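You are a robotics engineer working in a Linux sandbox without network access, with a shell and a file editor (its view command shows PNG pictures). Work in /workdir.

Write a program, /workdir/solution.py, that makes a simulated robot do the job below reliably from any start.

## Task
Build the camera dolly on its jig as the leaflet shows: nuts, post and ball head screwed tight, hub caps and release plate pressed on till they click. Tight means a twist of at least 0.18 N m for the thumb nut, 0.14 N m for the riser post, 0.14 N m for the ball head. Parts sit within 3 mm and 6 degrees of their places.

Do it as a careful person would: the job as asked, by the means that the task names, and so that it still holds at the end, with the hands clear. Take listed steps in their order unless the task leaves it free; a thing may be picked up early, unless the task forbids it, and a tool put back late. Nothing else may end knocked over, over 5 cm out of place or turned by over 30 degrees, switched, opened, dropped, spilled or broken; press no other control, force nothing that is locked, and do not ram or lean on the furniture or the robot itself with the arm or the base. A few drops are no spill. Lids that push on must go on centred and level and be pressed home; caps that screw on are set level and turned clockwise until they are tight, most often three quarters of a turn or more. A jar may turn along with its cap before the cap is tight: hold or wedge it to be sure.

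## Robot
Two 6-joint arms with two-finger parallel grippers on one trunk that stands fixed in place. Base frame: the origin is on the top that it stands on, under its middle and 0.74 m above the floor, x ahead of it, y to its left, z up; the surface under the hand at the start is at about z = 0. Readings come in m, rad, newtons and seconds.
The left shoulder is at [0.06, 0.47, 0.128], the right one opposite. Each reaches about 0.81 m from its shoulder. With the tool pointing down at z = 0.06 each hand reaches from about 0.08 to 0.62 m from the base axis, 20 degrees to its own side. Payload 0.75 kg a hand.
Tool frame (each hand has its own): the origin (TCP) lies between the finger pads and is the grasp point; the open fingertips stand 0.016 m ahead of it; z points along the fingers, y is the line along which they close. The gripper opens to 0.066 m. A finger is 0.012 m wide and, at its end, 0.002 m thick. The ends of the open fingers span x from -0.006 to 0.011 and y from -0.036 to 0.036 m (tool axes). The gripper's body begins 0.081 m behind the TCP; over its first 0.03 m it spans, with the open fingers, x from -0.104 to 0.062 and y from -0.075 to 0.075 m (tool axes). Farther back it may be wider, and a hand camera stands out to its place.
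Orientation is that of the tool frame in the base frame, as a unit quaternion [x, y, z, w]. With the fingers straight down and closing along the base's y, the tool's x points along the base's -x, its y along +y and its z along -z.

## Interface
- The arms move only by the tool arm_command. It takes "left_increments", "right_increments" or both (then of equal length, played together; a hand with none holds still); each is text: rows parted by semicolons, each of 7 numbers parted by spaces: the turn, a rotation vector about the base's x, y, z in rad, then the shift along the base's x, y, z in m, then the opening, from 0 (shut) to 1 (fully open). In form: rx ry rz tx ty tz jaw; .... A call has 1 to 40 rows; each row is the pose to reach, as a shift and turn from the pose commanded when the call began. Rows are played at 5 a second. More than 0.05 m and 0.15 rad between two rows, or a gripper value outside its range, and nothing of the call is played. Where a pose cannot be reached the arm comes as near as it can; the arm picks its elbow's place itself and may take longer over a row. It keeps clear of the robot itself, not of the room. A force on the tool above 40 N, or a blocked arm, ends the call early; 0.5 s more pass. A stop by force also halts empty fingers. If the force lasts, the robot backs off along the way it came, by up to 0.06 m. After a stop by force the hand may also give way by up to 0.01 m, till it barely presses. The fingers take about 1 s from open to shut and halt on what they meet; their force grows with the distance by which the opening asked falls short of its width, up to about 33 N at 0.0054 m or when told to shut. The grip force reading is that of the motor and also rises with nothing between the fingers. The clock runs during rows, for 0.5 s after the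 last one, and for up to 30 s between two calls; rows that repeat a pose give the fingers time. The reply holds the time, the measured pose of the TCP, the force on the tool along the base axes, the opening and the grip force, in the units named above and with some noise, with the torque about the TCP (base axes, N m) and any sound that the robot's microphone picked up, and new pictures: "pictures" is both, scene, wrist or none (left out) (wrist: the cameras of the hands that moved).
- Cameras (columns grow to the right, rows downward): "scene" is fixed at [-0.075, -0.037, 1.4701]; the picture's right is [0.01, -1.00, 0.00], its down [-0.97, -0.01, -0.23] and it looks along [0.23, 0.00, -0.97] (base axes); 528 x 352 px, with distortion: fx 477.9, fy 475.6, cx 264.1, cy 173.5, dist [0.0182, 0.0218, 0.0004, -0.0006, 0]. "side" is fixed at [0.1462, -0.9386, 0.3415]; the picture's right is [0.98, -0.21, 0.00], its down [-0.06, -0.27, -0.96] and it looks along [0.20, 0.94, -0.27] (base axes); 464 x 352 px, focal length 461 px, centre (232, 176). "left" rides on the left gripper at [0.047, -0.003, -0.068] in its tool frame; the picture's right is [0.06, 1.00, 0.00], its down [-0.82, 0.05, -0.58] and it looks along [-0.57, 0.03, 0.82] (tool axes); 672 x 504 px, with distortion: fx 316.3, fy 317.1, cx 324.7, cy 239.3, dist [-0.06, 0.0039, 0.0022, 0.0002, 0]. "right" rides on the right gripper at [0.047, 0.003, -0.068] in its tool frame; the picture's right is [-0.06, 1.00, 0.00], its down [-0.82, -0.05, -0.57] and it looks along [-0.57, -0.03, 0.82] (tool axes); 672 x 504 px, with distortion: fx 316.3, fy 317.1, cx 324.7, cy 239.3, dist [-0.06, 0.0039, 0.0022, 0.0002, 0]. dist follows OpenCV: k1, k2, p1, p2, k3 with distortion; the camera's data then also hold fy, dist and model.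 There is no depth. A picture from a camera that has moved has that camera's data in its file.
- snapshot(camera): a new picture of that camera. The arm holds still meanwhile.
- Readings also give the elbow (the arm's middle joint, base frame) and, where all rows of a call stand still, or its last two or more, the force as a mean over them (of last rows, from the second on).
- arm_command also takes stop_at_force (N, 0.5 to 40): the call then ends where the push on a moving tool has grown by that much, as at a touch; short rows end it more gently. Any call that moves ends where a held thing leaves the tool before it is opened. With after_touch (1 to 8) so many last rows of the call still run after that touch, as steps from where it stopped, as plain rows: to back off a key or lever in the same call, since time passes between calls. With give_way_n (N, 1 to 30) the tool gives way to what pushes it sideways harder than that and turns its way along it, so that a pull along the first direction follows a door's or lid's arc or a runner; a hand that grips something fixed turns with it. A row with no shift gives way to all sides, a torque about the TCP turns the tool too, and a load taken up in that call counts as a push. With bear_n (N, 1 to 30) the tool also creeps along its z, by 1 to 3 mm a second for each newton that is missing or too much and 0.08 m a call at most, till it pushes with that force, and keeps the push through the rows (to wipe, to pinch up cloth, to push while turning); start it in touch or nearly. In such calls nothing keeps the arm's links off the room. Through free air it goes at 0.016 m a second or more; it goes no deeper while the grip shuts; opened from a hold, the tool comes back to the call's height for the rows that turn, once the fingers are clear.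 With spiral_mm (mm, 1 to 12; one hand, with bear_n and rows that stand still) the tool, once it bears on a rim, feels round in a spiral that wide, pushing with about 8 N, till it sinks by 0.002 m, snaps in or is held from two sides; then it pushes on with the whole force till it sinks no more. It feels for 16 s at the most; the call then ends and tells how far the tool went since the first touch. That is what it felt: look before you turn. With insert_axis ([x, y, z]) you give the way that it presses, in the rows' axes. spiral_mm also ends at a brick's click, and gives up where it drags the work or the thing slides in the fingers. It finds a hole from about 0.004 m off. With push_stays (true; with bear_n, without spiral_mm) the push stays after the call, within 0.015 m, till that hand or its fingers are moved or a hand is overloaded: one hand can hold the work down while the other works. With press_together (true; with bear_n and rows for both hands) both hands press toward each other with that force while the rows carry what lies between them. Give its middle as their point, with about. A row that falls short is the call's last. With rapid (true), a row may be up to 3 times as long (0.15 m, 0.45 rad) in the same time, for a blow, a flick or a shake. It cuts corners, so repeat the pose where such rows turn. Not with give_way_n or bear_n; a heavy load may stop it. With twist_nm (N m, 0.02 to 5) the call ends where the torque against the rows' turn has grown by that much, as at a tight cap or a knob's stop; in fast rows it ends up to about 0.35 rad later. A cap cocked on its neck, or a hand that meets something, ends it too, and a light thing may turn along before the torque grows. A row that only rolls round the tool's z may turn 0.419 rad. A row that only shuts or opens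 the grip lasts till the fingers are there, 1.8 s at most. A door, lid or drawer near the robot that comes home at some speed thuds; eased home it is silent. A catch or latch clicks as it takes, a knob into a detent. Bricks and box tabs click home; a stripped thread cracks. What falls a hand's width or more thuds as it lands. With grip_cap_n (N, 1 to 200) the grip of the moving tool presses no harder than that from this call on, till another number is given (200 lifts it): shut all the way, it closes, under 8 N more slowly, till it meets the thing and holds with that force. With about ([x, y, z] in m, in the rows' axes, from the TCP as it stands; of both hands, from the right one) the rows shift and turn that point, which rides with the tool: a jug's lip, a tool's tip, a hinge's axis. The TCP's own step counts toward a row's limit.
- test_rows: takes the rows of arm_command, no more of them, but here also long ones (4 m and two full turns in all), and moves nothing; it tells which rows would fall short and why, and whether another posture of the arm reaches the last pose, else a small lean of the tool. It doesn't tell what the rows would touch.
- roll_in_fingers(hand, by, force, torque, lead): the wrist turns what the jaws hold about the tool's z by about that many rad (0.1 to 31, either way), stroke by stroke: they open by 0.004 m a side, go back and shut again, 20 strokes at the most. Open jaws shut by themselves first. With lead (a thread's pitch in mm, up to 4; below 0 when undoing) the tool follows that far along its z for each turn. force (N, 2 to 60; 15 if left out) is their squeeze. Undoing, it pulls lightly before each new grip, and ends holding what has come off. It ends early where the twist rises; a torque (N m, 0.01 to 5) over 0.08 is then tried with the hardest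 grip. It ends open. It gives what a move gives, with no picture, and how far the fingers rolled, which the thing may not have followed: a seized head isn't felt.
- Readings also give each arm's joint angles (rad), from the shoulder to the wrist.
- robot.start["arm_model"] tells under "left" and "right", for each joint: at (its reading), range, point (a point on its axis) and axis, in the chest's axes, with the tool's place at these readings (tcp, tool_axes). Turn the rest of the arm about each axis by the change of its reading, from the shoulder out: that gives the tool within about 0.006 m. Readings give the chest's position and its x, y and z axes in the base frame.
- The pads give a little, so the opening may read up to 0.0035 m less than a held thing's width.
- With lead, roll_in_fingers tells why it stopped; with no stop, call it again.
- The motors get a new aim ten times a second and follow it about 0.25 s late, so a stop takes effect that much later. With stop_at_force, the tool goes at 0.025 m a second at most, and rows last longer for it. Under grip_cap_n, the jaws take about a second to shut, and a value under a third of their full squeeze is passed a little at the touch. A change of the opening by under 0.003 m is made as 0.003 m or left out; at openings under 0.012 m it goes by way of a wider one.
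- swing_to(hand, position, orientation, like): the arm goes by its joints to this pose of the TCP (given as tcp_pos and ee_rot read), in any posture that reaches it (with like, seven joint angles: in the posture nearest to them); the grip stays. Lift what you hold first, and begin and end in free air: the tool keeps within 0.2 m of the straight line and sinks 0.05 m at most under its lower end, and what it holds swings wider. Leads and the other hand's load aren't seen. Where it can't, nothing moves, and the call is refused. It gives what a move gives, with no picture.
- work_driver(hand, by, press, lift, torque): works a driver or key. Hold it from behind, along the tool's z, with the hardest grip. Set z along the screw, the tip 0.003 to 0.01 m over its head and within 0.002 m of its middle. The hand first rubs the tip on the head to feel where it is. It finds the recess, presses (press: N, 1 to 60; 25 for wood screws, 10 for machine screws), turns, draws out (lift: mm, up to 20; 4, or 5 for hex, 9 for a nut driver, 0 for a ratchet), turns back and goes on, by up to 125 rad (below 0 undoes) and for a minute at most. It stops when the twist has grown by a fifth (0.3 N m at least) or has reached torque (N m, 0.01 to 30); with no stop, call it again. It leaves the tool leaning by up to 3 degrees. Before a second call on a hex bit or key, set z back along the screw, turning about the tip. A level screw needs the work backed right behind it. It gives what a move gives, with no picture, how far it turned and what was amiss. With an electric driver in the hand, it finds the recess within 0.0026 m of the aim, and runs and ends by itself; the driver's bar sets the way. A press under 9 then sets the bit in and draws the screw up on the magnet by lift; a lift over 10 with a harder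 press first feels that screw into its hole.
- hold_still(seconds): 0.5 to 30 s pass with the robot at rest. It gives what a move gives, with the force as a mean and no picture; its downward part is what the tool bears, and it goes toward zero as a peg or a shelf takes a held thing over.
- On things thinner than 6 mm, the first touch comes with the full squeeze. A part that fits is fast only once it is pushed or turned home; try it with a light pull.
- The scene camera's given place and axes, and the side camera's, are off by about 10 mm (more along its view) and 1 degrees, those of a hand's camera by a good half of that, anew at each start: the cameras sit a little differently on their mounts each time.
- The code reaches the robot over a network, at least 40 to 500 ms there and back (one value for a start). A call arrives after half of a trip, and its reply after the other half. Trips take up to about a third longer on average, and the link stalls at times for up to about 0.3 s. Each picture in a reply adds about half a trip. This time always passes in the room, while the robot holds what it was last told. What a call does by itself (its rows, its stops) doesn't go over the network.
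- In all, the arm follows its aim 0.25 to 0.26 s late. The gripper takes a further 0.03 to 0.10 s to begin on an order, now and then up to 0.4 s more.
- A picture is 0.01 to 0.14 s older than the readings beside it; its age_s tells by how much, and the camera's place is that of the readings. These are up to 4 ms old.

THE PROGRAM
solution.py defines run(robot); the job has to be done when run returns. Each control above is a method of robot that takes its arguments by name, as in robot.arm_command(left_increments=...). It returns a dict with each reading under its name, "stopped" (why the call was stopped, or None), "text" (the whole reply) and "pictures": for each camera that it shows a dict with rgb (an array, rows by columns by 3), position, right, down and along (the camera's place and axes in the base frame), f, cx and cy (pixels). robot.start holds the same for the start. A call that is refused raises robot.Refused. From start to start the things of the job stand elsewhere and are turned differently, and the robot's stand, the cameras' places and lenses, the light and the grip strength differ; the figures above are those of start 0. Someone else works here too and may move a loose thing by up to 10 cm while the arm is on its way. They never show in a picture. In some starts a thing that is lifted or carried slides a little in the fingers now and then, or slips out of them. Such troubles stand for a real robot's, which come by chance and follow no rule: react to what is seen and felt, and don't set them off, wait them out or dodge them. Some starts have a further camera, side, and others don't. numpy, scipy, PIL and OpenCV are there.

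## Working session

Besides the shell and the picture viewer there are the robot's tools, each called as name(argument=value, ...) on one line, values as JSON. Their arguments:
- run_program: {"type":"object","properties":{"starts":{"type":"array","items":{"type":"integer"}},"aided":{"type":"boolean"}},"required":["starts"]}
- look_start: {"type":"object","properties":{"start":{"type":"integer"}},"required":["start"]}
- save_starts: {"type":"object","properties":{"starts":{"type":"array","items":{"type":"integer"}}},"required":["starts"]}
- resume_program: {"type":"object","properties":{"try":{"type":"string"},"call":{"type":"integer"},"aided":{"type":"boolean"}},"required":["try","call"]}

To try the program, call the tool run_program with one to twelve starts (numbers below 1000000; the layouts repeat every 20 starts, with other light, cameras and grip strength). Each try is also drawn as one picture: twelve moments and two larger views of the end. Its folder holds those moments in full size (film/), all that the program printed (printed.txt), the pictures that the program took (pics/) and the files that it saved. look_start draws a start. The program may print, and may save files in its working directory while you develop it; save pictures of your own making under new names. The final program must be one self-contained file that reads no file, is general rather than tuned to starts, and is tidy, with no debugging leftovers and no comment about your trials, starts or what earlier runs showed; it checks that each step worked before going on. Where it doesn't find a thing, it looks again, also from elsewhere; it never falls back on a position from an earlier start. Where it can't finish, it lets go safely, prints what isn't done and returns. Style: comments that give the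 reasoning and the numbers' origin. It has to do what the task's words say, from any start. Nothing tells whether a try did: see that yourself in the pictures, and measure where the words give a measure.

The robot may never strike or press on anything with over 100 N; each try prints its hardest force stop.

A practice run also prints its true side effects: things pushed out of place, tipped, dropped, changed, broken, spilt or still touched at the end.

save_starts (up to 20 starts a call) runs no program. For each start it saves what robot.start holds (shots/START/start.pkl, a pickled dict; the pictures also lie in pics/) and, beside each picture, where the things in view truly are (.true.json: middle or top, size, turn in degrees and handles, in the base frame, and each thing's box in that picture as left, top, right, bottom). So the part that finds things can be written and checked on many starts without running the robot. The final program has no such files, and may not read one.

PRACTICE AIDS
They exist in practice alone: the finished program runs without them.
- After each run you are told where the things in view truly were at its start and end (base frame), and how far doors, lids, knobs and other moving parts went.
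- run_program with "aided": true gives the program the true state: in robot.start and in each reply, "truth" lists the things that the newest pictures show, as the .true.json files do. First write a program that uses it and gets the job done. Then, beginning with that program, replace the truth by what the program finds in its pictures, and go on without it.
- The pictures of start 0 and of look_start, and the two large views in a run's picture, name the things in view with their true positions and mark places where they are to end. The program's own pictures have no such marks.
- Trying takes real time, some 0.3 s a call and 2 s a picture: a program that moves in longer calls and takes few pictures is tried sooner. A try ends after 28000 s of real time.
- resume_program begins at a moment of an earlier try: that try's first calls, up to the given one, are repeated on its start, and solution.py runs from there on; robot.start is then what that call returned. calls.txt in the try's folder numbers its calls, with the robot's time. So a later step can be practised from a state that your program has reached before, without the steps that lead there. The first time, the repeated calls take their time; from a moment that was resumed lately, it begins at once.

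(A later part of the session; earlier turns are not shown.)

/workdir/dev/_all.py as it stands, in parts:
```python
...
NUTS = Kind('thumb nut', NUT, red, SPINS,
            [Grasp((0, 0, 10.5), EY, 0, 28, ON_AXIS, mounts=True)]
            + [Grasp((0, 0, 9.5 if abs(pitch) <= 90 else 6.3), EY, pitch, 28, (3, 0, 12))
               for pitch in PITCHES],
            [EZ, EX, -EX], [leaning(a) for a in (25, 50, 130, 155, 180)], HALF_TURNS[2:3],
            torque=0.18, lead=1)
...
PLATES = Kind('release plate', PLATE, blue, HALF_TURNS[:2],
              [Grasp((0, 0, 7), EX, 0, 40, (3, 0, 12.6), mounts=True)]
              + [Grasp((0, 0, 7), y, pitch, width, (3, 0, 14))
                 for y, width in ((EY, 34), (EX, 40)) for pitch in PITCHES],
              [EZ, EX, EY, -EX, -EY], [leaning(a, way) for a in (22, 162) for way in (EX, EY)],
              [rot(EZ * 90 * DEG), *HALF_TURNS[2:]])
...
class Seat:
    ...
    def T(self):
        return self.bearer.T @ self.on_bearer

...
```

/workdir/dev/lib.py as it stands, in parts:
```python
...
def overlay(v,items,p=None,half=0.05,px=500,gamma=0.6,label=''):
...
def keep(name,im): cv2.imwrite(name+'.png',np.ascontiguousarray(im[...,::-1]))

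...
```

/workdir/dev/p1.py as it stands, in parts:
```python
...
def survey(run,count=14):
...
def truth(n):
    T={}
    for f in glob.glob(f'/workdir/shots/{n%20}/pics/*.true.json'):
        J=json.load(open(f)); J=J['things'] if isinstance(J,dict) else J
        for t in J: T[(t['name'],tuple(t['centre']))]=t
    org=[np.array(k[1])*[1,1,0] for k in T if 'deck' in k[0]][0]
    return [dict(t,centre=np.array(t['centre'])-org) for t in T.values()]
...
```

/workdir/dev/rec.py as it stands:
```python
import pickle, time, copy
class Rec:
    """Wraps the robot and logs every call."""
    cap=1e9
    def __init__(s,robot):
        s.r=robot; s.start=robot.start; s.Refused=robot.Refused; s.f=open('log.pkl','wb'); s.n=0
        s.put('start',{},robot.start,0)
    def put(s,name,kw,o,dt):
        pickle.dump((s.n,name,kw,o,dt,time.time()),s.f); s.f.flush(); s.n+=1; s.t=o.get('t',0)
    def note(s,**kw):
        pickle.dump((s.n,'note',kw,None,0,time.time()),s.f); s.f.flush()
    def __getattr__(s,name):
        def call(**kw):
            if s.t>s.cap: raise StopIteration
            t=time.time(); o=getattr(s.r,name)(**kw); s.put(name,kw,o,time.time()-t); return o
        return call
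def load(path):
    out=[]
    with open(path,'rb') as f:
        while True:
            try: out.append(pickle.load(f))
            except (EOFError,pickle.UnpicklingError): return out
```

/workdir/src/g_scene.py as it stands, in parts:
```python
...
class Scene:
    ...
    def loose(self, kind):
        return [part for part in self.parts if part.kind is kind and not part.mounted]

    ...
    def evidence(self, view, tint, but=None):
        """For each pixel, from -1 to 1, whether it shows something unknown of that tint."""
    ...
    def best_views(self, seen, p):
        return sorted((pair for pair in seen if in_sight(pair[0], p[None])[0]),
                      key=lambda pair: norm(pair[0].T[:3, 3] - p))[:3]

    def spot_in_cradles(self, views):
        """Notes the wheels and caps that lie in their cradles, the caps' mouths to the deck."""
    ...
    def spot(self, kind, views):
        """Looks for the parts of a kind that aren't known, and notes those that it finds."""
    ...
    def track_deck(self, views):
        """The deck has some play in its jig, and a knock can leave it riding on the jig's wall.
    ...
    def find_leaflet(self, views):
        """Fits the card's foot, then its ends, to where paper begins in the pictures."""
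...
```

```bash
cd /workdir; cat src/f_kind.py src/g_scene.py
```

```text
# ---------------------------------------------------------------------------------------------
# The kinds of part: how they can lie and how they can be held
# ---------------------------------------------------------------------------------------------

STEEPEST = 58 * DEG     # tilted further, the hand meets the bench before the fingers meet a part


class Grasp:
    """The tool's pose T on a part: the pads' point pad (mm, tool frame) comes to at (mm, part
    frame), the fingers close along y and are pitched about it (degrees) from straight behind.
    Some grasps can mount the part. With some it is set down tipped, to fall flat by itself."""

    def __init__(self, at, y, pitch, width, pad=(3, 0, 11), cost=0.0, mounts=False, behind=EZ,
                 tip=None):
        R = axes(rot(y * pitch * DEG) @ -behind, y)
        self.T = pose(R, (at - R @ pad) * MM)
        self.width, self.cost, self.mounts, self.tip = width * MM, cost, mounts, tip


class Kind:
    """turns map the shape onto itself, and twins nearly do. rests are the directions in the
    part that point up where it can be set down; others are those in which it may be found.
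    A screwed part has a torque to reach and a thread's lead. gloss is the share of a polished
    part that, upright, may mirror the ground rather than show its own tint."""

    def __init__(self, name, shape, tint, turns, grasps, rests, others=(), twins=(), torque=0,
                 lead=0, gloss=0):
        self.name, self.shape, self.tint, self.gloss = name, shape, tint, gloss
        self.torque, self.lead = torque, lead * MM
        self.round, self.reversible = len(turns) > 4, turns[-1][2, 2] < 0
        self.turns, self.twins = (np.array([pose(R, shape.middle - R @ shape.middle) for R in Rs])
                                  for Rs in (turns, twins))
        self.grasps = [g for g in grasps if all(
            clearance(shape, np.eye(4), *finger, MM) > 0
            for finger in fingers(g.T, g.width + 3 * MM))]
        self.rests = [unit(up) for up in rests]
        self.ups = self.rests + [unit(up) for up in others]

    def lying(self, up, count):
        """Orientations with that direction up, all round the compass."""
        R = turn_onto(up, EZ) if up[2] > -0.999 else rot(EY * np.pi)
        same = sum(norm(turn[:3, :3] @ up - up) < 1e-3 for turn in self.turns)
        return [rot(EZ * 2 * np.pi * k / count) @ R for k in range(max(count // same, 1))]

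    def levelled(self, T):
        """A round part's pose, spun so that its y axis is level."""
        if not self.round or abs(T[2, 2]) > 0.999:
            return T
        return pose(axes(T[:3, 2], np.cross(EZ, T[:3, 2])), T[:3, 3])


def leaning(degrees, towards=EX):
    return EZ * np.cos(degrees * DEG) + towards * np.sin(degrees * DEG)


SPINS = [rot(EZ * k * 15 * DEG) for k in range(24)]
HALF_TURNS = [rot(axis * np.pi) for axis in (0 * EZ, EZ, EY, EX)]
PITCHES = range(-180, 180, 15)
ON_AXIS = (0, 0, 10)    # what is to be screwed is held on the axis that the wrist rolls about

# An axle that lies on its side is rolled past its tipping point (36 degrees) and let go.
AXLES = Kind('axle', AXLE, silver, HALF_TURNS,
             [Grasp((x, 0, 10.5), EY, pitch, 22, cost=abs(x) / 40, mounts=not x and abs(pitch) < 20)
              for x in (0, 14, -14, 27, -27) for pitch in (0, 15, -15, 35, -35)]
             + [Grasp((x, 5, 8), EZ, 0, 16, cost=abs(x) / 40, behind=EY,
                      tip=pose(rot(EX * 44 * DEG))) for x in (0, 20, -20)]
             + [Grasp((x, 0, 8), EY, 0, 8, pad=(3, 0, 13), cost=2) for x in (46, -46)],
             [EZ], [EY])
NUTS = Kind('thumb nut', NUT, red, SPINS,
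            [Grasp((0, 0, 10.5), EY, 0, 28, ON_AXIS, mounts=True)]
            + [Grasp((0, 0, 9.5 if abs(pitch) <= 90 else 6.3), EY, pitch, 28, (3, 0, 12))
               for pitch in PITCHES],
            [EZ, EX, -EX], [leaning(a) for a in (25, 50, 130, 155, 180)], HALF_TURNS[2:3],
            torque=0.18, lead=1)
# Wheels and caps go on with the hand leaning outward and its camera over the pin.
WHEELS = Kind('wheel', WHEEL, orange, SPINS + [R @ HALF_TURNS[2] for R in SPINS],
              [Grasp((0, 0, 11), EY, pitch, 52, (3, 0, 8), mounts=-80 < pitch < -40)
               for pitch in range(-90, 90, 15)], [EZ, EX, -EX])
CAPS = Kind('hub cap', CAP, black, SPINS,
            [Grasp((0, 0, 8), EY, pitch, 16.3, (3.5, 0, 13.8), mounts=-80 < pitch < -40)
             for pitch in PITCHES], [EZ, EX, -EX], [-EZ], HALF_TURNS[2:3])
POSTS = Kind('riser post', POST, silver, SPINS,
             [Grasp((0, 0, 25), EY, 0, 24.8, ON_AXIS, mounts=True)]
             + [Grasp((0, 0, 21), EY, pitch, 24.8, (3, 0, 10)) for pitch in PITCHES],
             [EZ, EX, -EX], [], HALF_TURNS[2:3], torque=0.14, lead=1.6, gloss=0.6)
# The ball head lies on its base's rim and its clamp's edge, 78 degrees from upright.
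HEADS = Kind('ball head', HEAD, black, HALF_TURNS[:2],
             [Grasp((0, 0, 50), y, 0, width, ON_AXIS, mounts=True)
              for y, width in ((EY, 43.4), (EX, 46.7))]
             + [Grasp((0, 0, 50), y, pitch, width, (3, 0, 9), cost=1.5)
                for y, width in ((EY, 43.4), (EX, 46.7)) for pitch in PITCHES]
             + [Grasp((0, 0, 20), R[:, 0], pitch * s, 34.2, (3, 0, 10))
                for R in SPINS[:12] for pitch in (42, 50, 65, 80, 130) for s in (1, -1)],
             [EZ] + [leaning(78, way) for way in (EX, EY, -EX, -EY)],
             [-EZ, leaning(68, unit(EX + EY)), leaning(68, unit(EX - EY))], SPINS[1:12],
             torque=0.14, lead=1.6)
# The plate goes on held by its ends, where the clamp's stops are lower than its rails.
PLATES = Kind('release plate', PLATE, blue, HALF_TURNS[:2],
              [Grasp((0, 0, 7), EX, 0, 40, (3, 0, 12.6), mounts=True)]
              + [Grasp((0, 0, 7), y, pitch, width, (3, 0, 14))
                 for y, width in ((EY, 34), (EX, 40)) for pitch in PITCHES],
              [EZ, EX, EY, -EX, -EY], [leaning(a, way) for a in (22, 162) for way in (EX, EY)],
              [rot(EZ * 90 * DEG), *HALF_TURNS[2:]])
DECKS = Kind('deck', DECK, lambda rgb: np.maximum(black(rgb), silver(rgb)), HALF_TURNS[:1], [], [])
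COUNTS = {AXLES: 2, NUTS: 2, WHEELS: 4, CAPS: 4, POSTS: 1, HEADS: 1, PLATES: 1}


class Part:
    """seat is the seat that it is on, if any; it is mounted once it is known to be fast there."""

    def __init__(self, kind, T):
        self.kind, self.shape, self.T = kind, kind.shape, T
        self.seat, self.mounted = None, False

    @property
    def middle(self):
        return carry(self.T, self.shape.middle)


# ---------------------------------------------------------------------------------------------
# The scene: what is where, and the ways through it
# ---------------------------------------------------------------------------------------------

# Hand poses (x, y, z in mm and yaw in degrees; mirrored for the right hand) from which the
# cameras, looking straight down, show every spot of the mat and round it at least twice.
SURVEY = [(-10, 100, 190, 180), (70, 90, 220, 180), (80, 330, 200, -90), (10, 370, 220, -120),
          (-50, 300, 190, 0), (-20, 290, 200, 120)]
WORK_AREA = np.array([0.30, 0.56])
Match = collections.namedtuple('Match', 'T score weight')
FOUND = 0.42        # the score of a fit: good ones have 0.6 to 0.85, those to nothing under 0.3
AMPLE = 25 * MM     # room kept on the way: fast moves cut their corners by a centimetre or more


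class Scene:
    def __init__(self, robot):
        self.arms = [Arm(robot, 'left'), Arm(robot, 'right')]
        self.parts, self.deck, self.leaflet = [], Part(DECKS, np.eye(4)), pose(p=[0.17, 0, 0])
        self.decoys = []        # things that looked like parts and are none
        self.taken = []         # spots of the mat that turned out not to be free
        self.failures = collections.Counter()       # by (arm, grasp)
        self.last_seen = {}     # by kind: where a part that went missing was last

    def other(self, arm):
        return self.arms[arm is self.arms[0]]

    def loose(self, kind):
        return [part for part in self.parts if part.kind is kind and not part.mounted]

    def move(self, part, T):
        """Notes a new pose of a part, and so of all that sits on it."""
        for rider in self.parts:
            if rider.seat and rider.seat.bearer is part:
                self.move(rider, T @ inv(part.T) @ rider.T)
        part.T = T

    # -- room to move -------------------------------------------------------------------------

    def fixtures(self):
        return [(shape, np.eye(4)) for shape in (JIG, *CRADLES)] + [(DECK, self.deck.T)]

    def obstacles(self, arm, but=None, other_arm=True):
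        other = self.other(arm)
        return [*self.fixtures(), (LEAFLET, self.leaflet), (STAND, arm.base),
                *(other.body(other.q, other.width) if other_arm else []),
                *[(part.shape, part.T) for part in self.parts if part is not but]]

    def room(self, movers, things, enough, skim=0.0):
        """The movers' least gap to the things and (with skim added) to the ground, as far as it
        is under enough. The bulk of hand and arm is known less well, and is given 6 mm more."""
        centres = np.array([carry(T, shape.middle) for shape, T in things])
        radii = np.array([shape.radius for shape, _ in things])
        for shape, T in movers:
            more = 6 * MM if shape in (HAND, FOREARM) else 0
            P = carry(T, shape.probes)
            height = (P[:, 2] - ground(P, 2 * MM)).min() - more
            enough = min(enough, height + skim * (height > -MM / 2))
            apart = np.linalg.norm(centres - carry(T, shape.middle), axis=1) - radii - shape.radius
            for k in np.flatnonzero(apart < enough + more):
                if enough > 0:
                    enough = clearance(shape, T, *things[k], enough + more) - more
        return enough

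    def travel(self, arm, T, **options):
        """Takes the tool to T by the lowest way that has ample room."""
        goal, start = arm.solve(T), arm.tool()
        if goal is None:
            raise Trouble('a pose is out of reach')
        things, width = self.obstacles(arm, arm.held), max(arm.width, arm.jaw)

        def room_at(q):
            load = [(arm.held.shape, arm.tool(q) @ arm.grip)] if arm.held else []
            return self.room(arm.body(q, width) + load, things, AMPLE)

        ends, ways = [(start[:3, 3], room_at(arm.q)), (T[:3, 3], room_at(goal))], []
        # Any but a short way passes over whatever may have been moved into it: wheels are tallest.
        short = norm(gap(T, start)[:2]) < 0.04
        for height in [0] * short + [0.1, 0.125, 0.15, 0.18, 0.21, 0.25, 0.29]:
            stops = [arm.solve(arm.drawn_in(shifted(end, EZ * (height - end[2, 3]))), 0)
                     for end in (start, T) if end[2, 3] < height - 0.01]
            stops = [arm.q] + [q for q in stops if q is not None] + [goal]
            path = [q for a, b in zip(stops, stops[1:]) for q in arm.joint_path(a, b)]
            # Near its ends, the way can't have much more room than they have.
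            lack = max(min(AMPLE, *[room + norm(arm.tool(q)[:3, 3] - p) / 3 for p, room in ends])
                       - room_at(q) for q in path)
            ways.append((lack, height, path))
            if lack < 3 * MM:
                break
        lack, _, path = min(ways)
        if lack > 18 * MM:
            raise Trouble('there is no clear way')
        arm.expect(arm.follow(path, **options))

    def park(self, arm):
        """Puts an idle arm out of the other's way."""
        T = arm.tool()
        if T[1, 3] * arm.side < 0.27 or T[2, 3] < 0.12:
            R = turn_onto(T[:3, 2], -EZ) @ T[:3, :3]
            R = R if arm.solve(pose(R, [0, 0.33 * arm.side, 0.17])) is not None else DOWN
            self.travel(arm, pose(R, [0, 0.33 * arm.side, 0.17]))

    # -- looking ------------------------------------------------------------------------------

    def picture(self, arm, free=True):
        view, other = arm.view(), self.other(arm)
        slid = arm.locate(view, free)
        if slid is not None:
            self.leaflet = slid @ self.leaflet
            for each in self.arms:
                each.move_base(slid)
        view.robot = [*other.body(other.q, other.width), (STAND, arm.base)]
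        return view

    def evidence(self, view, tint, but=None):
        """For each pixel, from -1 to 1, whether it shows something unknown of that tint."""
        like = [*fingers(view.tool, view.width), (LEAFLET, self.leaflet)]
        unlike = []
        (like if tint is black else unlike).extend([*view.robot, (DECK, self.deck.T)])
        (like if tint is orange else unlike).extend(self.fixtures()[:-1])
        for part in self.parts:
            if part is not but:
                (like if part.kind.tint is tint else unlike).append((part.shape, part.T))
        e = 2 * tint(view.smooth) - 1
        e = np.where(silhouette(view, unlike), np.maximum(e, 0), e)
        return np.where(grown(silhouette(view, like), 2), 0, e).astype(np.float32)

    def blockers(self, point, but=None):
        things = [*self.fixtures(), *[(p.shape, p.T) for p in self.parts if p is not but]]
        return [(shape, T) for shape, T in things if shape not in CRADLES
                and norm(carry(T, shape.middle) - point) < shape.radius + 0.05]

    def match(self, kind, T, seen, cov, blockers, reaches=(8, 6, 4, 3, 2, 2)):
        """Fits a part to views and their evidence. Of two fits to one thing, the one that
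        accounts for more edge weighs more."""
        T, edges, length = fit(kind.shape, kind.tint, T, [v for v, _ in seen], cov, reaches,
                               blockers)
        pro, told = np.sum([agreement(*pair, kind.shape, T) for pair in seen], axis=0)
        filled = max(pro, 0) / (told - kind.gloss * abs(T[2, 2]) * (told - pro) + 20)
        return Match(T, np.sqrt(edges * length / (length + 5) * filled),
                     (edges - 0.3) * length * filled)

    def guesses(self, kind, view, evidence, pixel, raised):
        """The likeliest ways in which a part could lie at a pixel, by its silhouette."""
        shape = kind.shape

        def lying_at(pixel, R):
            T = pose(R, EZ * 0.02 - R @ shape.middle)
            for _ in range(2):
                height = carry(T, shape.middle)[2]
                T = pose(R, view.on_level([pixel], height)[0] - R @ shape.middle)
                T = shifted(T, EZ * (DECK_Z - carry(T, shape.corners)[:, 2].min())) \
                    if raised else rested(shape, T)
            return T

        distance = norm(view.on_level([pixel], 0.02)[0] - view.T[:3, 3])
        scale = 20 / (shape.radius * view.f / distance)     # the part spans about 40 pixels
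        patch = cv2.warpAffine(cv2.GaussianBlur(evidence, (0, 0), 0.4 / scale),
                               np.c_[np.eye(2) * scale, 44 - pixel * scale], (89, 89))
        found = []
        for up in kind.ups:
            tried = []
            for R in kind.lying(up, 32 if kind is AXLES else 16):
                inside = silhouette(view, [(shape, lying_at(pixel, R))], (61, 61),
                                    pixel - 30 / scale, scale)
                stencil = np.float32(1.5 * inside - 0.5 * grown(inside, 3))
                _, score, _, (x, y) = cv2.minMaxLoc(cv2.matchTemplate(patch, stencil, cv2.TM_CCORR))
                told = np.abs(stencil) * (0.3 + 0.7 * np.abs(patch[y:y + 61, x:x + 61]))
                tried.append((score / (told.sum() + 1), R, np.array([x, y]) - 14))
            found += sorted(tried, key=lambda f: -f[0])[:3]
        least = max(0.4, max(f[0] for f in found) - 0.15)
        return [lying_at(pixel + shift / scale, R) for score, R, shift in found if score > least]

    def seated(self, kind, T, seen, blockers):
        """A fit made exact by the ground, if the part stands on it: flat, where that fits."""
        shape, down = kind.shape, rested(kind.shape, T)
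        if abs(down[2, 3] - T[2, 3]) > 4 * MM:
            return T
        free = self.match(kind, down, seen, spread(3, 0.5, 3, 4), blockers)
        up = T[2, :3]
        face = unit(np.round(up) if not kind.round else
                    up * ([0, 0, 1] if abs(up[2]) > 0.7 else [1, 1, 0]))
        if angle(up, face) < 12 * DEG:
            R = turn_onto(T[:3, :3] @ face, EZ) @ T[:3, :3]
            flat = rested(shape, pose(R, carry(T, shape.middle) - R @ shape.middle))
            flat = self.match(kind, flat, seen, spread(3, 0.1, 0.2, 4), blockers)
            if flat.weight > 0.85 * free.weight:
                return flat.T
        return free.T

    def best_views(self, seen, p):
        return sorted((pair for pair in seen if in_sight(pair[0], p[None])[0]),
                      key=lambda pair: norm(pair[0].T[:3, 3] - p))[:3]

    def spot_in_cradles(self, views):
        """Notes the wheels and caps that lie in their cradles, the caps' mouths to the deck."""
        for kind, cradles in ((WHEELS, CRADLES[:4]), (CAPS, CRADLES[4:])):
            seen = [(view, self.evidence(view, kind.tint)) for view in views]
            for cradle in cradles:
                R = axes(EY * np.sign(cradle.middle[1]), EX)
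                T = rested(kind.shape, pose(R, cradle.middle - R @ kind.shape.middle))
                pairs = self.best_views(seen, T[:3, 3])
                if pairs:
                    found = self.match(kind, T, pairs, spread(1.5, 0.2, 1, 3), [], (4, 3, 2, 2))
                    if found.score > 0.5:
                        self.parts.append(Part(kind, found.T))

    def spot(self, kind, views):
        """Looks for the parts of a kind that aren't known, and notes those that it finds."""
        wanted = COUNTS[kind] - sum(part.kind is kind for part in self.parts)
        seen = [(view, self.evidence(view, kind.tint)) for view in views] if wanted else []
        size = np.sort(kind.shape.high - kind.shape.low)
        blobs, found, tried = [], [], []
        for view, evidence in seen:
            mask = cv2.morphologyEx(np.uint8(evidence > 0), cv2.MORPH_OPEN, np.ones((3, 3)))
            mask = cv2.morphologyEx(mask, cv2.MORPH_CLOSE, np.ones((5, 5)))
            _, _, stats, centres = cv2.connectedComponentsWithStats(mask)
            for area, pixel in zip(stats[1:, 4], centres[1:]):
                p = view.on_level([pixel], 0.02)[0]
                distance = norm(p - view.T[:3, 3])
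                share = area / (view.f / distance) ** 2 / (0.65 * size[1] * size[2])
                if np.all(np.abs(p[:2]) < WORK_AREA) and distance < 0.42 and 0.2 < share < 4:
                    blobs.append((distance + 0.2 * abs(np.log(share)), p, view, evidence, pixel))
        for _, p, view, evidence, pixel in sorted(blobs, key=lambda blob: blob[0]):
            near = lambda q: norm((p - q)[:2]) < 0.8 * kind.shape.radius
            if sum(map(near, tried)) > 2 or any(near(part.middle) and score > 0.7
                                                for score, part in found):
                continue
            tried.append(p)
            guesses = self.guesses(kind, view, evidence, pixel, False)
            if np.all(np.abs(view.on_level([pixel], 0.055)[0, :2]) < [0.1, 0.05]):
                guesses += self.guesses(kind, view, evidence, pixel, True)
            pairs, blockers = self.best_views(seen, p) or [(view, evidence)], self.blockers(p)
            fits = [self.match(kind, T, pairs, spread(5, 4, 10, 10), blockers) for T in guesses]
            best = max(fits, key=lambda f: f.weight, default=None)
            if best and best.score > 0.4:
                best = self.untwinned(kind, best, pairs, spread(3, 1.5, 6, 6), blockers, True)
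            if best and best.score > 0.5 and all(   # it can't lie inside something else
                    clearance(kind.shape, best.T, *thing, 0) > -5 * MM for thing in blockers):
                part = Part(kind, self.seated(kind, best.T, pairs, blockers))
                # Other things lie about on the bench, so far from the mat a fit counts less.
                beyond = np.max(np.abs(part.middle[:2]) - MAT_HALF) > 0.06
                decoy = any(k is kind and norm(q - part.middle) < 0.012 for k, q in self.decoys)
                found.append((best.score - 0.12 * beyond - 0.3 * decoy, part))
        for score, part in sorted(found, key=lambda f: -f[0]):
            if all(norm(part.middle - known.middle) > 0.8 * kind.shape.radius
                   for known in self.loose(kind)):
                trace('spot', kind.name, '%.2f' % score, part.middle * 1e3, part.T[2, :3], wanted)
                if wanted and score > 0.47:
                    self.parts.append(part)
                    wanted -= 1
                elif not wanted:
                    self.decoys.append((kind, part.middle))
        return found

    def untwinned(self, kind, best, seen, cov, blockers, lying):
        """Of a fit and those of its twins, the one that accounts for clearly most."""
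        twins = [self.match(kind, best.T @ twin, seen, cov, blockers)
                 for twin in kind.twins if lying or twin[2, 2] > 0]
        other = max(twins, key=lambda f: f.weight, default=best)
        trace('   twin %.1f %.1f' % (best.weight, other.weight))
        return other if other.weight > 1.1 * abs(best.weight) else best

    def sight(self, part, T, views, cov, wider=None, lying=False):
        """Fits a known part from the pose T on and, if that goes badly, from further afield as
        well. One that lies about may be any way up, and stands on the ground."""
        kind, blockers = part.kind, self.blockers(part.middle, part)
        seen = [(view, self.evidence(view, kind.tint, part)) for view in views]
        best = self.match(kind, T, seen, cov, blockers)
        first = best.score
        if best.score < 0.62 and wider is not None:
            steps = np.random.default_rng(0).multivariate_normal(np.zeros(6), wider, 24)
            other = max((self.match(kind, nudged(T, step), seen, cov + wider, blockers,
                                    (16, 12, 8, 6, 4, 3, 2, 2)) for step in steps),
                        key=lambda f: f.score)
            best = other if other.score > best.score + 0.05 else best
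        best = self.untwinned(kind, best, seen, cov, blockers, lying)
        best = best._replace(T=self.seated(kind, best.T, seen, blockers)) if lying else best
        trace('  track', kind.name, '%.2f %.2f' % (first, best.score), gap(best.T, T) * 1e3, 'tilt %.1f' % (angle(best.T[:3, 2], EZ) / DEG))
        picture_of(views[-1], part.shape, best.T, kind.name + ' %.2f' % best.score)
        return best

    def track_lying(self, part, view):
        """Follows a part that lies about into a new view. Returns if it was found."""
        found = self.sight(part, part.T, [view], spread(3, 1, 1, 6), spread(7, 1, 0, 12), True)
        part.T = found.T if found.score > FOUND else part.T
        return found.score > FOUND

    def track_deck(self, views):
        """The deck has some play in its jig, and a knock can leave it riding on the jig's wall.
        So if much of it is in sight, a poor fit is started anew from all round, more freely."""
        blockers = [(part.shape, part.T) for part in self.parts] + [(JIG, np.eye(4))]

        def fitted(T, cov):
            return fit(DECK, DECKS.tint, T, views, cov, (8, 6, 4, 3, 2, 2), blockers)

        level = pose(turn_onto(self.deck.T[:3, 2], EZ) @ self.deck.T[:3, :3],
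                     self.deck.T[:3, 3] * [1, 1, 0])
        T, edges, length = fitted(level, spread(1, 0.05, 0.05, 0.7))
        if edges < 0.4 and length > 150:
            other = max((fitted(pose(rot(EZ * yaw * DEG), EY * y * MM), spread(2, 1, 2, 1.5))
                         for y, yaw in itertools.product((-4, -2, 0, 2, 4), (-2, 0, 2))),
                        key=lambda f: f[1])
            trace('  deck first %.2f other %.2f' % (edges, other[1]))
            T, edges, length = other if other[1] > max(edges + 0.15, 0.45) else (T, edges, length)
        trace('  deck %.2f %.0f' % (edges, length), gap(T, np.eye(4)) * 1e3)
        picture_of(views[0], DECK, T, 'deck %.2f' % edges)
        if edges > 0.25 and length > 100:
            self.move(self.deck, T)

    def find_leaflet(self, views):
        """Fits the card's foot, then its ends, to where paper begins in the pictures."""
        papers = [silver(view.smooth) for view in views]

        def step(T, inner, outer):
            total = 0
            for view, paper in zip(views, papers):
                pixels = view.project(carry(T, np.array([inner, outer])))
                ok = np.all((pixels > 0) & (pixels < np.array(paper.shape[::-1]) - 1), (0, 2))
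                x, y = pixels[:, ok].astype(int).T
                total += (paper[y, x] @ [1, -1]).sum()
            return total

        up, foot = leaning(29), np.outer(np.linspace(-0.15, 0.15, 40), EY)
        T = max((pose(rot(EZ * yaw * DEG), EX * x) for yaw in range(-9, 10)
                 for x in np.arange(0.14, 0.26, 0.003)),
                key=lambda T: step(T, foot + up * 0.004, foot - EX * 0.003))
        side = np.outer(np.linspace(0.005, 0.12, 30), up)
        inner, outer = (np.r_[side + EY * y, side - EY * y] for y in (0.206, 0.214))
        self.leaflet = max((T @ pose(p=EY * y) for y in np.arange(-0.15, 0.15, 0.003)),
                           key=lambda T: step(T, inner, outer))

    def tour(self, arms):
        """Pictures of the whole work area, which also calibrate the arms."""
        views = []
        for arm in arms:
            self.park(self.other(arm))
            for x, y, z, yaw in SURVEY:
                R = rot(EZ * yaw * arm.side * DEG) @ rot(EY * 30 * DEG) @ DOWN
                self.travel(arm, arm.drawn_in(pose(R, np.array([x, y * arm.side, z]) * MM)),
                            picture=True)
                views.append(self.picture(arm))
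        for view in views:
            if not view.on_grid:
                view.arm.locate(view, True)
        return views

    def look_at(self, arm, point, distance, unlike=()):
        """A view of a point, past the fingers, from another side than the views given."""
        things, choices = self.obstacles(arm), []
        ray = np.array([0, -np.sin(14 * DEG), np.cos(14 * DEG)])
        for spin, tilt in itertools.product(SPINS[::2], (-15, 0, 20)):
            C = pose(spin @ rot(EY * tilt * DEG) @ DOWN) @ arm.camera
            sight = C[:3, :3] @ ray
            T = pose(C[:3, :3], point - sight * distance) @ inv(arm.camera)
            q = arm.solve(T, 0.15)
            if q is not None:
                parallax = min([angle(sight, point - v.T[:3, 3]) for v in unlike], default=1)
                choices.append((np.abs(q - arm.q).max() + 12 * max(0.7 - parallax, 0), T, q))
        for _, T, q in sorted(choices, key=lambda c: c[0]):
            if self.room(arm.body(q, arm.jaw), things, 0.02) >= 0.015:
                self.travel(arm, T, picture=True)
                return self.picture(arm)
        return None

    def look_round(self, point, distance):
        """Two views of a point, by the nearer arm."""
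        arm = min(self.arms, key=lambda a: norm(carry(a.base, a.shoulder) - point))
        self.park(self.other(arm))
        arm.jaw, views = OPEN, []
        for _ in range(2):
            view = self.look_at(arm, point, distance, views)
            views += [view] if view else []
        return views

    def survey(self):
        for arm in self.arms:
            self.picture(arm)
            arm.resync()
        views = self.tour(self.arms)
        self.find_leaflet(views)
        self.track_deck(views)
        self.spot_in_cradles(views)
        for kind in (WHEELS, NUTS, PLATES, AXLES, CAPS, HEADS, POSTS):
            self.spot(kind, views)

    def search(self, kind, near):
        """Finds a part that isn't known: round where it was last, or else anywhere."""
        known = len(self.loose(kind))
        for look in ([lambda: self.look_round(near * [1, 1, 0], 0.27)] * (near is not None)
                     + [lambda: self.tour(self.arms)]):
            views = look()
            self.track_deck(views)
            self.spot(kind, views)
            if len(self.loose(kind)) > known:
                return
        raise Trouble(f'no {kind.name} is to be seen')
```

```bash
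cd /workdir; cat src/h_plan.py; cat dev/ed.py dev/sc.py dev/tr.sh; ls runs | tail -14
```

```text
# ---------------------------------------------------------------------------------------------
# Planning: which hand takes a part how, and where it is set down to be taken anew
# ---------------------------------------------------------------------------------------------

# A way to hold a part where it is. turn is the part's symmetry that the grasp is used with, and
# slack is how far each finger stands off before it closes.
Way = collections.namedtuple('Way', 'cost arm grasp turn tool slack')
# What it costs to get a part onto its seat from some hold, and where it is set down next, if so.
Onward = collections.namedtuple('Onward', 'cost place')
SET_DOWN_COST = 4
HOVER = 45 * MM
SPOTS = [np.array([x, y * s, 0]) * MM for s in (1, -1) for x, y in [(-118, 55), (0, 105)] + [
    (x, y) for x in (-110, -42, 0, 55, 105) for y in (115, 185, 275, 340) if x or y > 200]]


class Seat:
    """A part's place: its pose on its bearer, how far out from there (mm) the two first meet,
    and how far out it still is when it has slid on and has to be screwed or pressed. part is the
    one that is on it, if any, and spun is how far that has been screwed (rad)."""

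    def __init__(self, kind, bearer, T, entry, stop=0.0):
        self.kind, self.bearer, self.on_bearer = kind, bearer, T
        self.entry, self.stop = entry * MM, stop * MM
        self.part, self.spun = None, 0.0

    def occupy(self, part):
        """Notes that a part, or none, is on the seat."""
        if self.part:
            self.part.seat = None
        self.part = part
        if part:
            part.seat = self

    @property
    def T(self):
        return self.bearer.T @ self.on_bearer

    def out(self, by):
        return self.T @ pose(p=EZ * by)

    def turn(self, T):
        """The turn with which a part that is about at T would sit squarely."""
        D, middle = inv(self.T) @ T, self.kind.shape.middle
        if not (self.kind.round or self.kind.torque):
            return min(self.kind.turns, key=lambda turn: norm(gap(turn, D)[3:]))
        R = turn_onto(D[:3, 2], EZ * np.sign(D[2, 2])) @ D[:3, :3]
        return pose(R, middle - R @ middle)

    def offset(self, T):
        """How far a part's pose is off the seat's axis, out along it, and askew."""
        D = inv(self.T) @ T
        if self.kind.reversible and D[2, 2] < 0:
            D = D @ self.kind.turns[-1]
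        return norm(D[:2, 3]), D[2, 3], angle(D[:3, 2], EZ)

    def bears(self, part):
        """Whether a part is some of the way on."""
        off, out, askew = self.offset(part.T)
        return off < 3.5 * MM and -3 * MM < out < self.entry - 1.5 * MM and askew < 12 * DEG

    def rests(self, part):
        """Whether a part lies squarely on the seat, if perhaps not down in it."""
        off, out, askew = self.offset(part.T)
        return off < 2 * MM and out < self.entry + 1.5 * MM and askew < 10 * DEG

    def is_home(self, part):
        """The task allows 3 mm and 6 degrees."""
        off, out, askew = self.offset(part.T)
        return max(off, abs(out)) < 2.5 * MM and askew < 5.5 * DEG


class Planner(Scene):
    def backed(self, arm, tool, by=HOVER, lean=12 * DEG):
        T = shifted(tool, -tool[:3, 2] * by)
        return arm.leaned(T, lean if arm.solve(T) is not None else 12 * DEG)

    def strain(self, arm, tool, lean):
        """The tool's pose, leaned if need be, and how awkward it is; None if out of reach."""
        leaned = arm.leaned(tool, lean)
        q = arm.solve(leaned, 0.15)
        if q is None or q[2] < arm.crook + 0.22:
            return None
        margins = np.r_[q - arm.limits[:, 0], arm.limits[:, 1] - q, q[4] - 0.2, q[2] - arm.crook]
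        return leaned, (20 * angle(leaned[:3, 2], tool[:3, 2]) + 0.1 * abs(q[5])
                        + 8 * np.sum(np.maximum(0.6 - margins, 0) ** 2))

    def elbow_room(self, arm, grasp, tool, things):
        """The slack that leaves the fingers most room on their way in, and that room."""
        poses = [arm.solve(self.backed(arm, tool, by)) for by in (0, 12 * MM, 27 * MM, HOVER)]
        best = (0, 0)
        for slack in (5 * MM, 3.5 * MM, 2 * MM) if all(q is not None for q in poses) else ():
            room = slack
            for q in poses:
                if room > best[1]:
                    room = self.room(arm.body(q, min(grasp.width + 2 * slack, OPEN)), things,
                                     room, 4 * MM)
            best = max(best, (slack, room), key=lambda b: b[1])
            if room == slack:
                break
        # Nor may the fingers close on something else, such as a cradle's rails.
        shut = self.room(fingers(tool, grasp.width), things, 3 * MM, 4 * MM) if best[1] else 0
        return best[0], min(best[1], shut + 2 * MM) if shut > 0 else 0

    def way(self, arm, grasp, part, poses, limit=np.inf, seat=None):
        """The best way to hold a part with a grasp at any of the (turn, pose) given, or None."""
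        options, best, screw = [], None, seat and part.kind.torque
        for turn, T in poses:
            tool = T @ grasp.T
            tilt = np.arccos(np.clip(-tool[2, 2], -1, 1))
            cost = grasp.cost + (tilt / (35 * DEG)) ** 2 + 6 * tool[2, 1] ** 2
            level = abs(tool[2, 1]) < 0.6 or grasp.tip is not None
            if tilt < STEEPEST and level and cost < limit:
                reach = self.strain(arm, tool, (2.5 if screw else 4) * DEG)
                if reach and screw:     # the first stroke must be long enough to catch the thread
                    roll = arm.roll(arm.solve(reach[0]))
                    reach = (reach[0], reach[1] + 0.5 * (roll + 3)) if roll < 0 else None
                if reach:
                    options.append((cost + reach[1], turn, reach[0]))
        # The grasps for mounting from above are made to pass close over the bearer.
        skimmed = seat.bearer.shape if seat and seat.T[2, 2] > 0.7 else None
        things = [(shape, T) for shape, T in self.obstacles(arm, part, other_arm=False)
                  if shape is not skimmed] if options else []
        for cost, turn, tool in sorted(options, key=lambda option: option[0]):
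            if cost < limit:
                slack, room = self.elbow_room(arm, grasp, tool, things)
                cost += (5 - room / MM) ** 2 / 3
                if room > 0.3 * MM and cost < limit:
                    best, limit = Way(cost, arm, grasp, turn, tool, slack), cost
        return best

    def way_at(self, arm, grasp, part, T, limit=np.inf, setting_down=False):
        poses = [(turn, T @ turn) for turn in part.kind.turns]
        if setting_down and grasp.tip is not None:
            poses = [(turn, rested(part.shape, T @ grasp.tip)) for turn, T in poses]
        return self.way(arm, grasp, part, poses, limit)

    def way_on(self, arm, grasp, part, seat):
        """A screwed part may go on at any angle."""
        turns = [pose(R) for R in SPINS] if part.kind.torque else part.kind.turns
        return self.way(arm, grasp, part, [(turn, seat.T @ turn) for turn in turns],
                        seat=seat) if grasp.mounts else None

    def plan_in_place(self, seat, arms):
        """Like plan, for taking hold anew of the part that is on a seat."""
        part = seat.part
        poses = [(turn, part.T @ turn) for turn in part.kind.turns]
        ways = [self.way(arm, grasp, part, poses, seat=seat)
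                for arm in arms for grasp in part.kind.grasps if grasp.mounts]
        way = min(filter(None, ways), default=None,
                  key=lambda way: way.cost + 2 * self.failures[way.arm, way.grasp])
        return way and (part, way, None)

    def places(self, part, rests):
        """Poses on free spots of the mat in which a part can be set down."""
        things = self.obstacles(self.arms[0], part, other_arm=False)
        places = [rested(part.shape, pose(R, spot - R @ part.shape.middle))
                  for spot in SPOTS if all(norm(spot - p) > 0.04 for p in self.taken)
                  for up in rests for R in part.kind.lying(up, 8)]
        return [part.kind.levelled(T) for T in places
                if np.all(np.abs(carry(T, part.shape.corners)[:, :2]) < MAT_HALF - 5 * MM)
                and self.room([(part.shape, T)], things, 12 * MM, 13 * MM) >= 12 * MM]

    def via_set_down(self, part, onward, rests, holds):
        """What each of the holds costs if the part is set down and then goes on as in onward."""
        places = []
        for T in self.places(part, rests):
            cost = np.inf
            for (arm, grasp), rest in sorted(onward.items(), key=lambda item: item[1].cost):
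                way = self.way_at(arm, grasp, part, T, cost - rest.cost)
                cost = way.cost + rest.cost if way else cost
            # The middle of the mat is where a part that falls is least likely to be lost.
            places.append(Onward(cost + SET_DOWN_COST + 2 * norm(T[:2, 3]), T))
        found = {}
        for cost, T in sorted(places, key=lambda place: place.cost):
            for arm, grasp in holds if cost < np.inf else ():
                limit = found[arm, grasp].cost - 0.5 if (arm, grasp) in found else np.inf
                way = self.way_at(arm, grasp, part, T, limit - cost, True)
                if way:
                    found[arm, grasp] = Onward(cost + way.cost, T)
        return found

    def plan(self, seat, parts, arms):
        """The part to take for a seat, the way to take it, and where to set it down, if at all;
        or None."""
        kind = seat.kind
        holds = list(itertools.product(self.arms, kind.grasps))
        picks, plans = {}, []
        for part in parts:
            part.T = kind.levelled(part.T)
            ways = [self.way_at(*hold, part, part.T) for hold in holds]
            picks[part] = {(way.arm, way.grasp): way for way in ways if way}
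        for set_downs in range(3):
            for part in parts:
                ways = [self.way_on(*hold, part, seat) for hold in holds if hold[0] in arms]
                onward = {(way.arm, way.grasp): Onward(way.cost, None) for way in ways if way}
                if set_downs == 2:
                    onward = self.via_set_down(part, onward, kind.rests[:1], holds)
                if set_downs:
                    onward = self.via_set_down(part, onward, kind.rests if set_downs == 2
                                               else kind.rests[:1], picks[part])
                # A way that has failed before counts for less each time. A part beside the jig
                # goes first, before others are mounted over it.
                urge = 3 * (abs(part.middle[1]) < 0.11)
                plans += [(way.cost + onward[hold].cost + 2 * self.failures[hold] - urge,
                           set_downs, part, way, onward[hold].place)
                          for hold, way in picks[part].items() if hold in onward]
            best = min(plans, key=lambda plan: plan[0], default=None)
            if best and best[0] < (9, 30, np.inf)[set_downs]:
                trace('plan', kind.name, best[1], '%.1f' % best[0], best[3].arm.name, 'pick %.1f slack %.1f tilt %.0f' % (best[3].cost, best[3].slack * 1e3, angle(best[3].tool[:3, 2], -EZ) / DEG), best[2].middle * 1e3, None if best[4] is None else best[4][:3, 3] * 1e3)
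                return best[2:]
        return None
def sub(f,a,b,n=1):
    f='/workdir/src/'+f+'.py'
    s=open(f).read(); assert s.count(a)>=1,(f,a); assert n==0 or s.count(a)==n,(f,a,s.count(a)); open(f,'w').write(s.replace(a,b))
def cut(f,start,end,b):
    """replaces from start up to (not including) end"""
    f='/workdir/src/'+f+'.py'
    s=open(f).read(); assert s.count(start)==1,(f,start,s.count(start)); i=s.index(start); j=s.index(end,i+1) if end else len(s)
    open(f,'w').write(s[:i]+b+s[j:])
import sys,re,glob
for r in sys.argv[1:]:
    out='';t0=None
    for l in open('/workdir/runs/%s/trace.txt'%r):
        w=l.split()
        if len(w)<3: continue
        if w[2]=='plan': kind=w[3]+' '+w[4]; k0=1
        if w[2]=='stroke':
            if k0: out+='\n %s %s:'%(w[0],kind); k0=0
            out+=' %.1f(%s%s)'%(float(w[5])-float(w[3]),w[7][1:] if w[7][0]=='0' else w[7],'S' if w[10]=='True' else ''); t0=None
        if w[2]=='tighten':
            if t0 is None: t0=float(w[3]); out+=' T'
            out+=' %.0f:%.0f'%((float(w[3])-t0)*100,float(w[7])*100)
        if w[2]=='TROUBLE' and not k0: out+=' !'+' '.join(w[-4:]); k0=1
    print(r,out)
#!/bin/bash
# tr.sh RUN from-call to-call : compact trace
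grep -v "   view\|settle\|twin\|checkpoint\|] spot" /workdir/runs/$1/trace.txt | awk -v a=$2 -v b=$3 '{n=substr($1,2)+0} n>=a && n<=b' | sed 's/  */ /g; s/\[ /[/g; s/stopped in row//; s/; the commanded pose is now the measured one//; s/\(\.[0-9]\)0\b/\1/g' | cut -c1-${4:-150}
018_start2
018_start7
019_start0
019_start1
019_start10
019_start11
019_start14
019_start15
019_start17
019_start18
019_start2
019_start22
019_start3
019_start7
```

```bash
cd /workdir/dev; python3 sc.py 019_start1 019_start3 019_start11 019_start15 019_start17 019_start22 019_start18 019_start2 | cut -c1-330; (time python3 d1.py 3) 2>&1 | tail -8
```

```text
019_start1 
 [34 riser post: 5.3(.01) 5.9(.07) 5.9(.02) 1.4(-0.01S) T 0:15 1:13 4:17 5:14 6:18 8:18 9:20 12:18 13:21 15:21 17:29
 [90 ball head: 5.3(.02) 4.7(.03) 4.7(.04) 2.4(.00) 1.4(-0.02S) T 0:14 2:16 4:16 5:18 7:17 9:20 10:20 12:19 14:20 15:22 17:20 19:25 !plate to its place
019_start3 
 [33 riser post: 5.4(.04) 5.9(.02) 5.8(.05) 1.4(-0.04S) T 0:16 1:17 3:17 5:15 7:12 8:18 10:20 12:22 14:22 15:24 17:25
 [86 ball head: 5.4(.02) 4.7(.02) 4.7(.02) 2.3(.05) 1.4(-0.07S) T 0:16 1:15 4:15 5:15 6:15 8:18 11:18 12:22 13:21 15:24 17:22 19:27
019_start11 
 [42 riser post: 5.5(.02) 5.9(.01) 5.7(.01) 1.4(-0.03S) T 0:17 2:16 3:15 6:17 7:22 9:23 11:22 12:26 14:24
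 [97 ball head: 5.5(.05) 4.7(.04) 4.7(-0.01) 2.2(.03) 1.3(.00S) T 0:17 2:13 4:16 5:16 7:19 9:20 10:20 12:22 14:20 16:23 17:24 19:24
019_start15 
 [33 riser post: 5.3(.00) 5.9(-0.00) 5.9(.01) 1.4(-0.05S) T 0:14 2:13 3:16 5:16 7:18 8:16 10:21 12:19 14:17 16:13 18:16 20:16 0.0(.01S) T 0:24 2:22 3:25 5:21 7:25 8:26
 [110 ball head: 5.3(.07) 4.7(.06) 4.7(.04) 2.4(.05) 1.3(-0.05S) T 0:15 2:19 3:15 5:20 7:21 9:19 11:15 12:21 14:22 15:26 17:25 19:23
019_start17 
 [47 riser post: 5.4(.03) 5.9(.05) 5.9(.05) 1.4(-0.00S) T 0:17 1:16 3:16 4:19 7:18 8:20 10:20 12:21 14:21 15:27 17:25
 [100 ball head: 5.4(.00) 4.7(.07) 4.7(.05) 2.4(.02) 1.4(-0.04S) T 0:13 1:16 3:13 4:15 6:17 8:18 10:20 12:17 14:23 15:25 17:22 19:24
019_start22 
 [35 riser post: 5.3(.06) 5.9(.01) 5.9(-0.00) 1.4(-0.02S) T 0:14 1:15 4:19 5:18 7:21 8:23 11:18 13:17 14:21 15:24 18:24 19:27
 [90 ball head: 5.4(.03) 4.7(.02) 4.7(.02) 2.3(.05) 1.4(-0.04S) T 0:20 1:18 3:17 5:22 7:19 8:22 10:23 12:26
019_start18 
 [37 thumb nut: 3.9(.02) 5.9(.04) 5.9(.05) 5.9(.01) 5.9(.03) 5.9(.04) 3.8(.02) 1.3(-0.06S) T 0:20 6:22 13:36 20:36
019_start2 
 [48 thumb nut: 5.5(.03) 5.9(.05) 5.9(.01) 5.9(.05) 5.9(.07) 5.9(.03) 2.2(.10) 0.6(.03S) T 0:23 6:28 13:30 20:33
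816.1999999999996 419 20.069947573

real	0m20.194s
user	0m19.875s
sys	0m0.350s
```

```bash
cd /workdir/dev; cat p1.py | head -30; (time python3 p1.py 019_start1 019_start17 019_start2 019_start10) 2>&1 | cut -c1-200 | tail -40
```

```text
from lib import *
import sys,json,os
def survey(run,count=14):
    log=load(run+'/log.pkl'); s=Scene(Fake(log[0][3])); views=[]
    for n,name,kw,o,dt,tm in log:
        if o is None or len(views)>=count: continue
        for a in s.arms: a.take(o)
        for a in s.arms:
            if a.fresh is not None: views.append(s.picture(a))
    for v in views[2:]:
        if not v.on_grid: v.arm.locate(v,True)
    return s,views
def truth(n):
    T={}
    for f in glob.glob(f'/workdir/shots/{n%20}/pics/*.true.json'):
        J=json.load(open(f)); J=J['things'] if isinstance(J,dict) else J
        for t in J: T[(t['name'],tuple(t['centre']))]=t
    org=[np.array(k[1])*[1,1,0] for k in T if 'deck' in k[0]][0]
    return [dict(t,centre=np.array(t['centre'])-org) for t in T.values()]
if __name__=='__main__':
  ims=[]
  for run in sys.argv[1:]:
    n=int(run.split('start')[1]); s,views=survey('../runs/'+run); t0=time.process_time(); s.find_leaflet(views); tr=truth(n); s.track_deck(views[2:]); s.spot_in_cradles(views[2:]); print(len(s.parts),gap(s.deck.T,np.eye(4))*1e3,end=' ')
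    print('start',n,'leaflet',s.leaflet[:2,3]*1e3,'%.0f'%(rotvec(s.leaflet[:3,:3])[2]/DEG),'offgrid',[i for i,v in enumerate(views) if not v.on_grid])
    for kind in (NUTS,PLATES,AXLES,HEADS,POSTS):
        found=s.spot(kind,views[2:]); line=[]
        for sc,p in sorted(found,key=lambda f:-f[0]):
            t=min([t for t in tr if kind.name in t['name']],key=lambda t:norm(t['centre']-p.middle)); e=(p.middle-t['centre'])*1e3
            if p in s.parts:
                tilt=angle(p.T[:3,2],EZ)/DEG
8 [-0.07  0.07  0.03  0.39  0.64  0.95] start 1 leaflet [184.84   9.00] 1 offgrid []
    nut  0.78(-0,-0,-0|0/0) 0.76(0,0,-0|0/0) x0.54[-46,480] x0.54[-46,482]   late  0.72(1,-0,-4|169/0)   axle  0.76(0,0,-0|0/0) 0.73(-0,0,-0|16/18)   head  0.65(0,0,1|78/79)   post  0.66(0,0,-1|90/90)
8 [-0.16 -0.38  0.02  0.94  0.21  1.69] start 17 leaflet [202.06  26.98] 2 offgrid []
    nut  0.84(-0,0,1|50/49) 0.78(-0,-0,0|0/0) x0.53[-46,482] x0.53[-46,481]   late  0.79(-1,0,1|27/28) x0.39[-83,468]   axle  0.71(-0,0,-0|0/0) 0.68(2,0,-2|10/0) x0.52[-193,-331]   head  0.60(0,-0,-0|
8 [-0.11 -0.31  0.03  1.00  0.77  1.11] start 2 leaflet [206.00 -33.00] 0 offgrid []
    nut  0.71(0,-1,0|90/90) 0.64(0,-2,0|81/90) x0.53[-4,480] x0.53[-46,482]   late  0.81(-0,0,0|0/0)   axle  0.76(-0,0,-0|0/0) 0.69(0,-0,-0|0/0)   head  0.69(-0,0,1|71/70)   post  0.65(-0,1,-1|90/90) 
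8 [-0.08  0.10 -0.01  0.21  0.25  0.86] start 10 leaflet [191.00   0.00] -1 offgrid []
    nut  0.79(-0,0,0|0/0) 0.70(0,0,-0|180/180) x0.53[-46,483] x0.53[-4,484]   late  0.77(-1,-0,0|25/26) x0.39[-83,482]   axle  0.78(-0,0,-0|0/0) 0.72(-0,0,-0|0/0)   head  0.71(1,-0,-0|83/83)   post  0

real	2m5.946s
user	2m6.663s
sys	0m0.497s
```

```bash
cd /workdir/dev; sed -n 30,60p p1.py; cat > q1.py <<'E'
from p1 import *
import lib
run=sys.argv[1]
n=int(run.split('start')[1]); s,views=survey('../runs/'+run); s.find_leaflet(views); tr=truth(n); s.track_deck(views[2:]); s.spot_in_cradles(views[2:])
s.spot(NUTS,views[2:])
lib.trace=print
found=s.spot(PLATES,views[2:])
for sc,p in found: print(sc,p.middle*1e3,p.T[2,:3])
t=[t for t in tr if 'plate' in t['name']][0]; print(t)
p=s.loose(PLATES)[0]
seen=[(v,s.evidence(v,blue,p)) for v in views[2:]]
ims=[overlay(v,[(p.shape,p.T)],p.middle,0.04,400) for v,_ in s.best_views(seen,p.middle)]
keep('/workdir/v/a',np.hstack(ims))
E
python3 q1.py 019_start1
```

```text
                tilt=angle(p.T[:3,2],EZ)/DEG
                line.append('%.2f(%.0f,%.0f,%.0f|%.0f/%d)'%(sc,*e,tilt,t['tilt']) if kind not in (WHEELS,CAPS) else '%.2f(%.1f%s)'%(sc,norm(e),'' if kind is WHEELS or p.T[1,2]*p.T[1,3]>0 else ' FLIP'))
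                if kind not in (WHEELS,CAPS):
                    v=min((v for v in views[2:] if in_sight(v,p.middle[None])[0]),key=lambda v:norm(v.T[:3,3]-p.middle)); ims.append(overlay(v,[(p.shape,p.T)],p.middle,p.shape.radius*1.25,180,label=n))
            elif norm(e)>15 and sc>0.3: line.append('x%.2f[%.0f,%.0f]'%(sc,*p.middle[:2]*1e3))
        print('  ',kind.name[-4:],'' if len(s.loose(kind))==COUNTS[kind] else 'MISSING',*line[:4],end='')
    print('   cpu %.0f'%(time.process_time()-t0))
  save('a',sheet(ims,7))
   twin 9.9 4.9
   twin 32.9 39.9
   twin 49.9 41.2
spot release plate 0.72 [-171.10 -103.45    2.80] [ 0.08  0.18 -0.98] 1
0.5895738257460319 [-171.35 -103.21    4.24] [-0.04  0.25  0.97]
0.7198593436186541 [-171.10 -103.45    2.80] [ 0.08  0.18 -0.98]
{'name': 'release plate', 'centre': array([-0.17, -0.10,  0.01]), 'size': [0.04, 0.034, 0.014], 'yaw': -139.0, 'tilt': 0, 'foot_top_z': [0.0, 0.015]}
```

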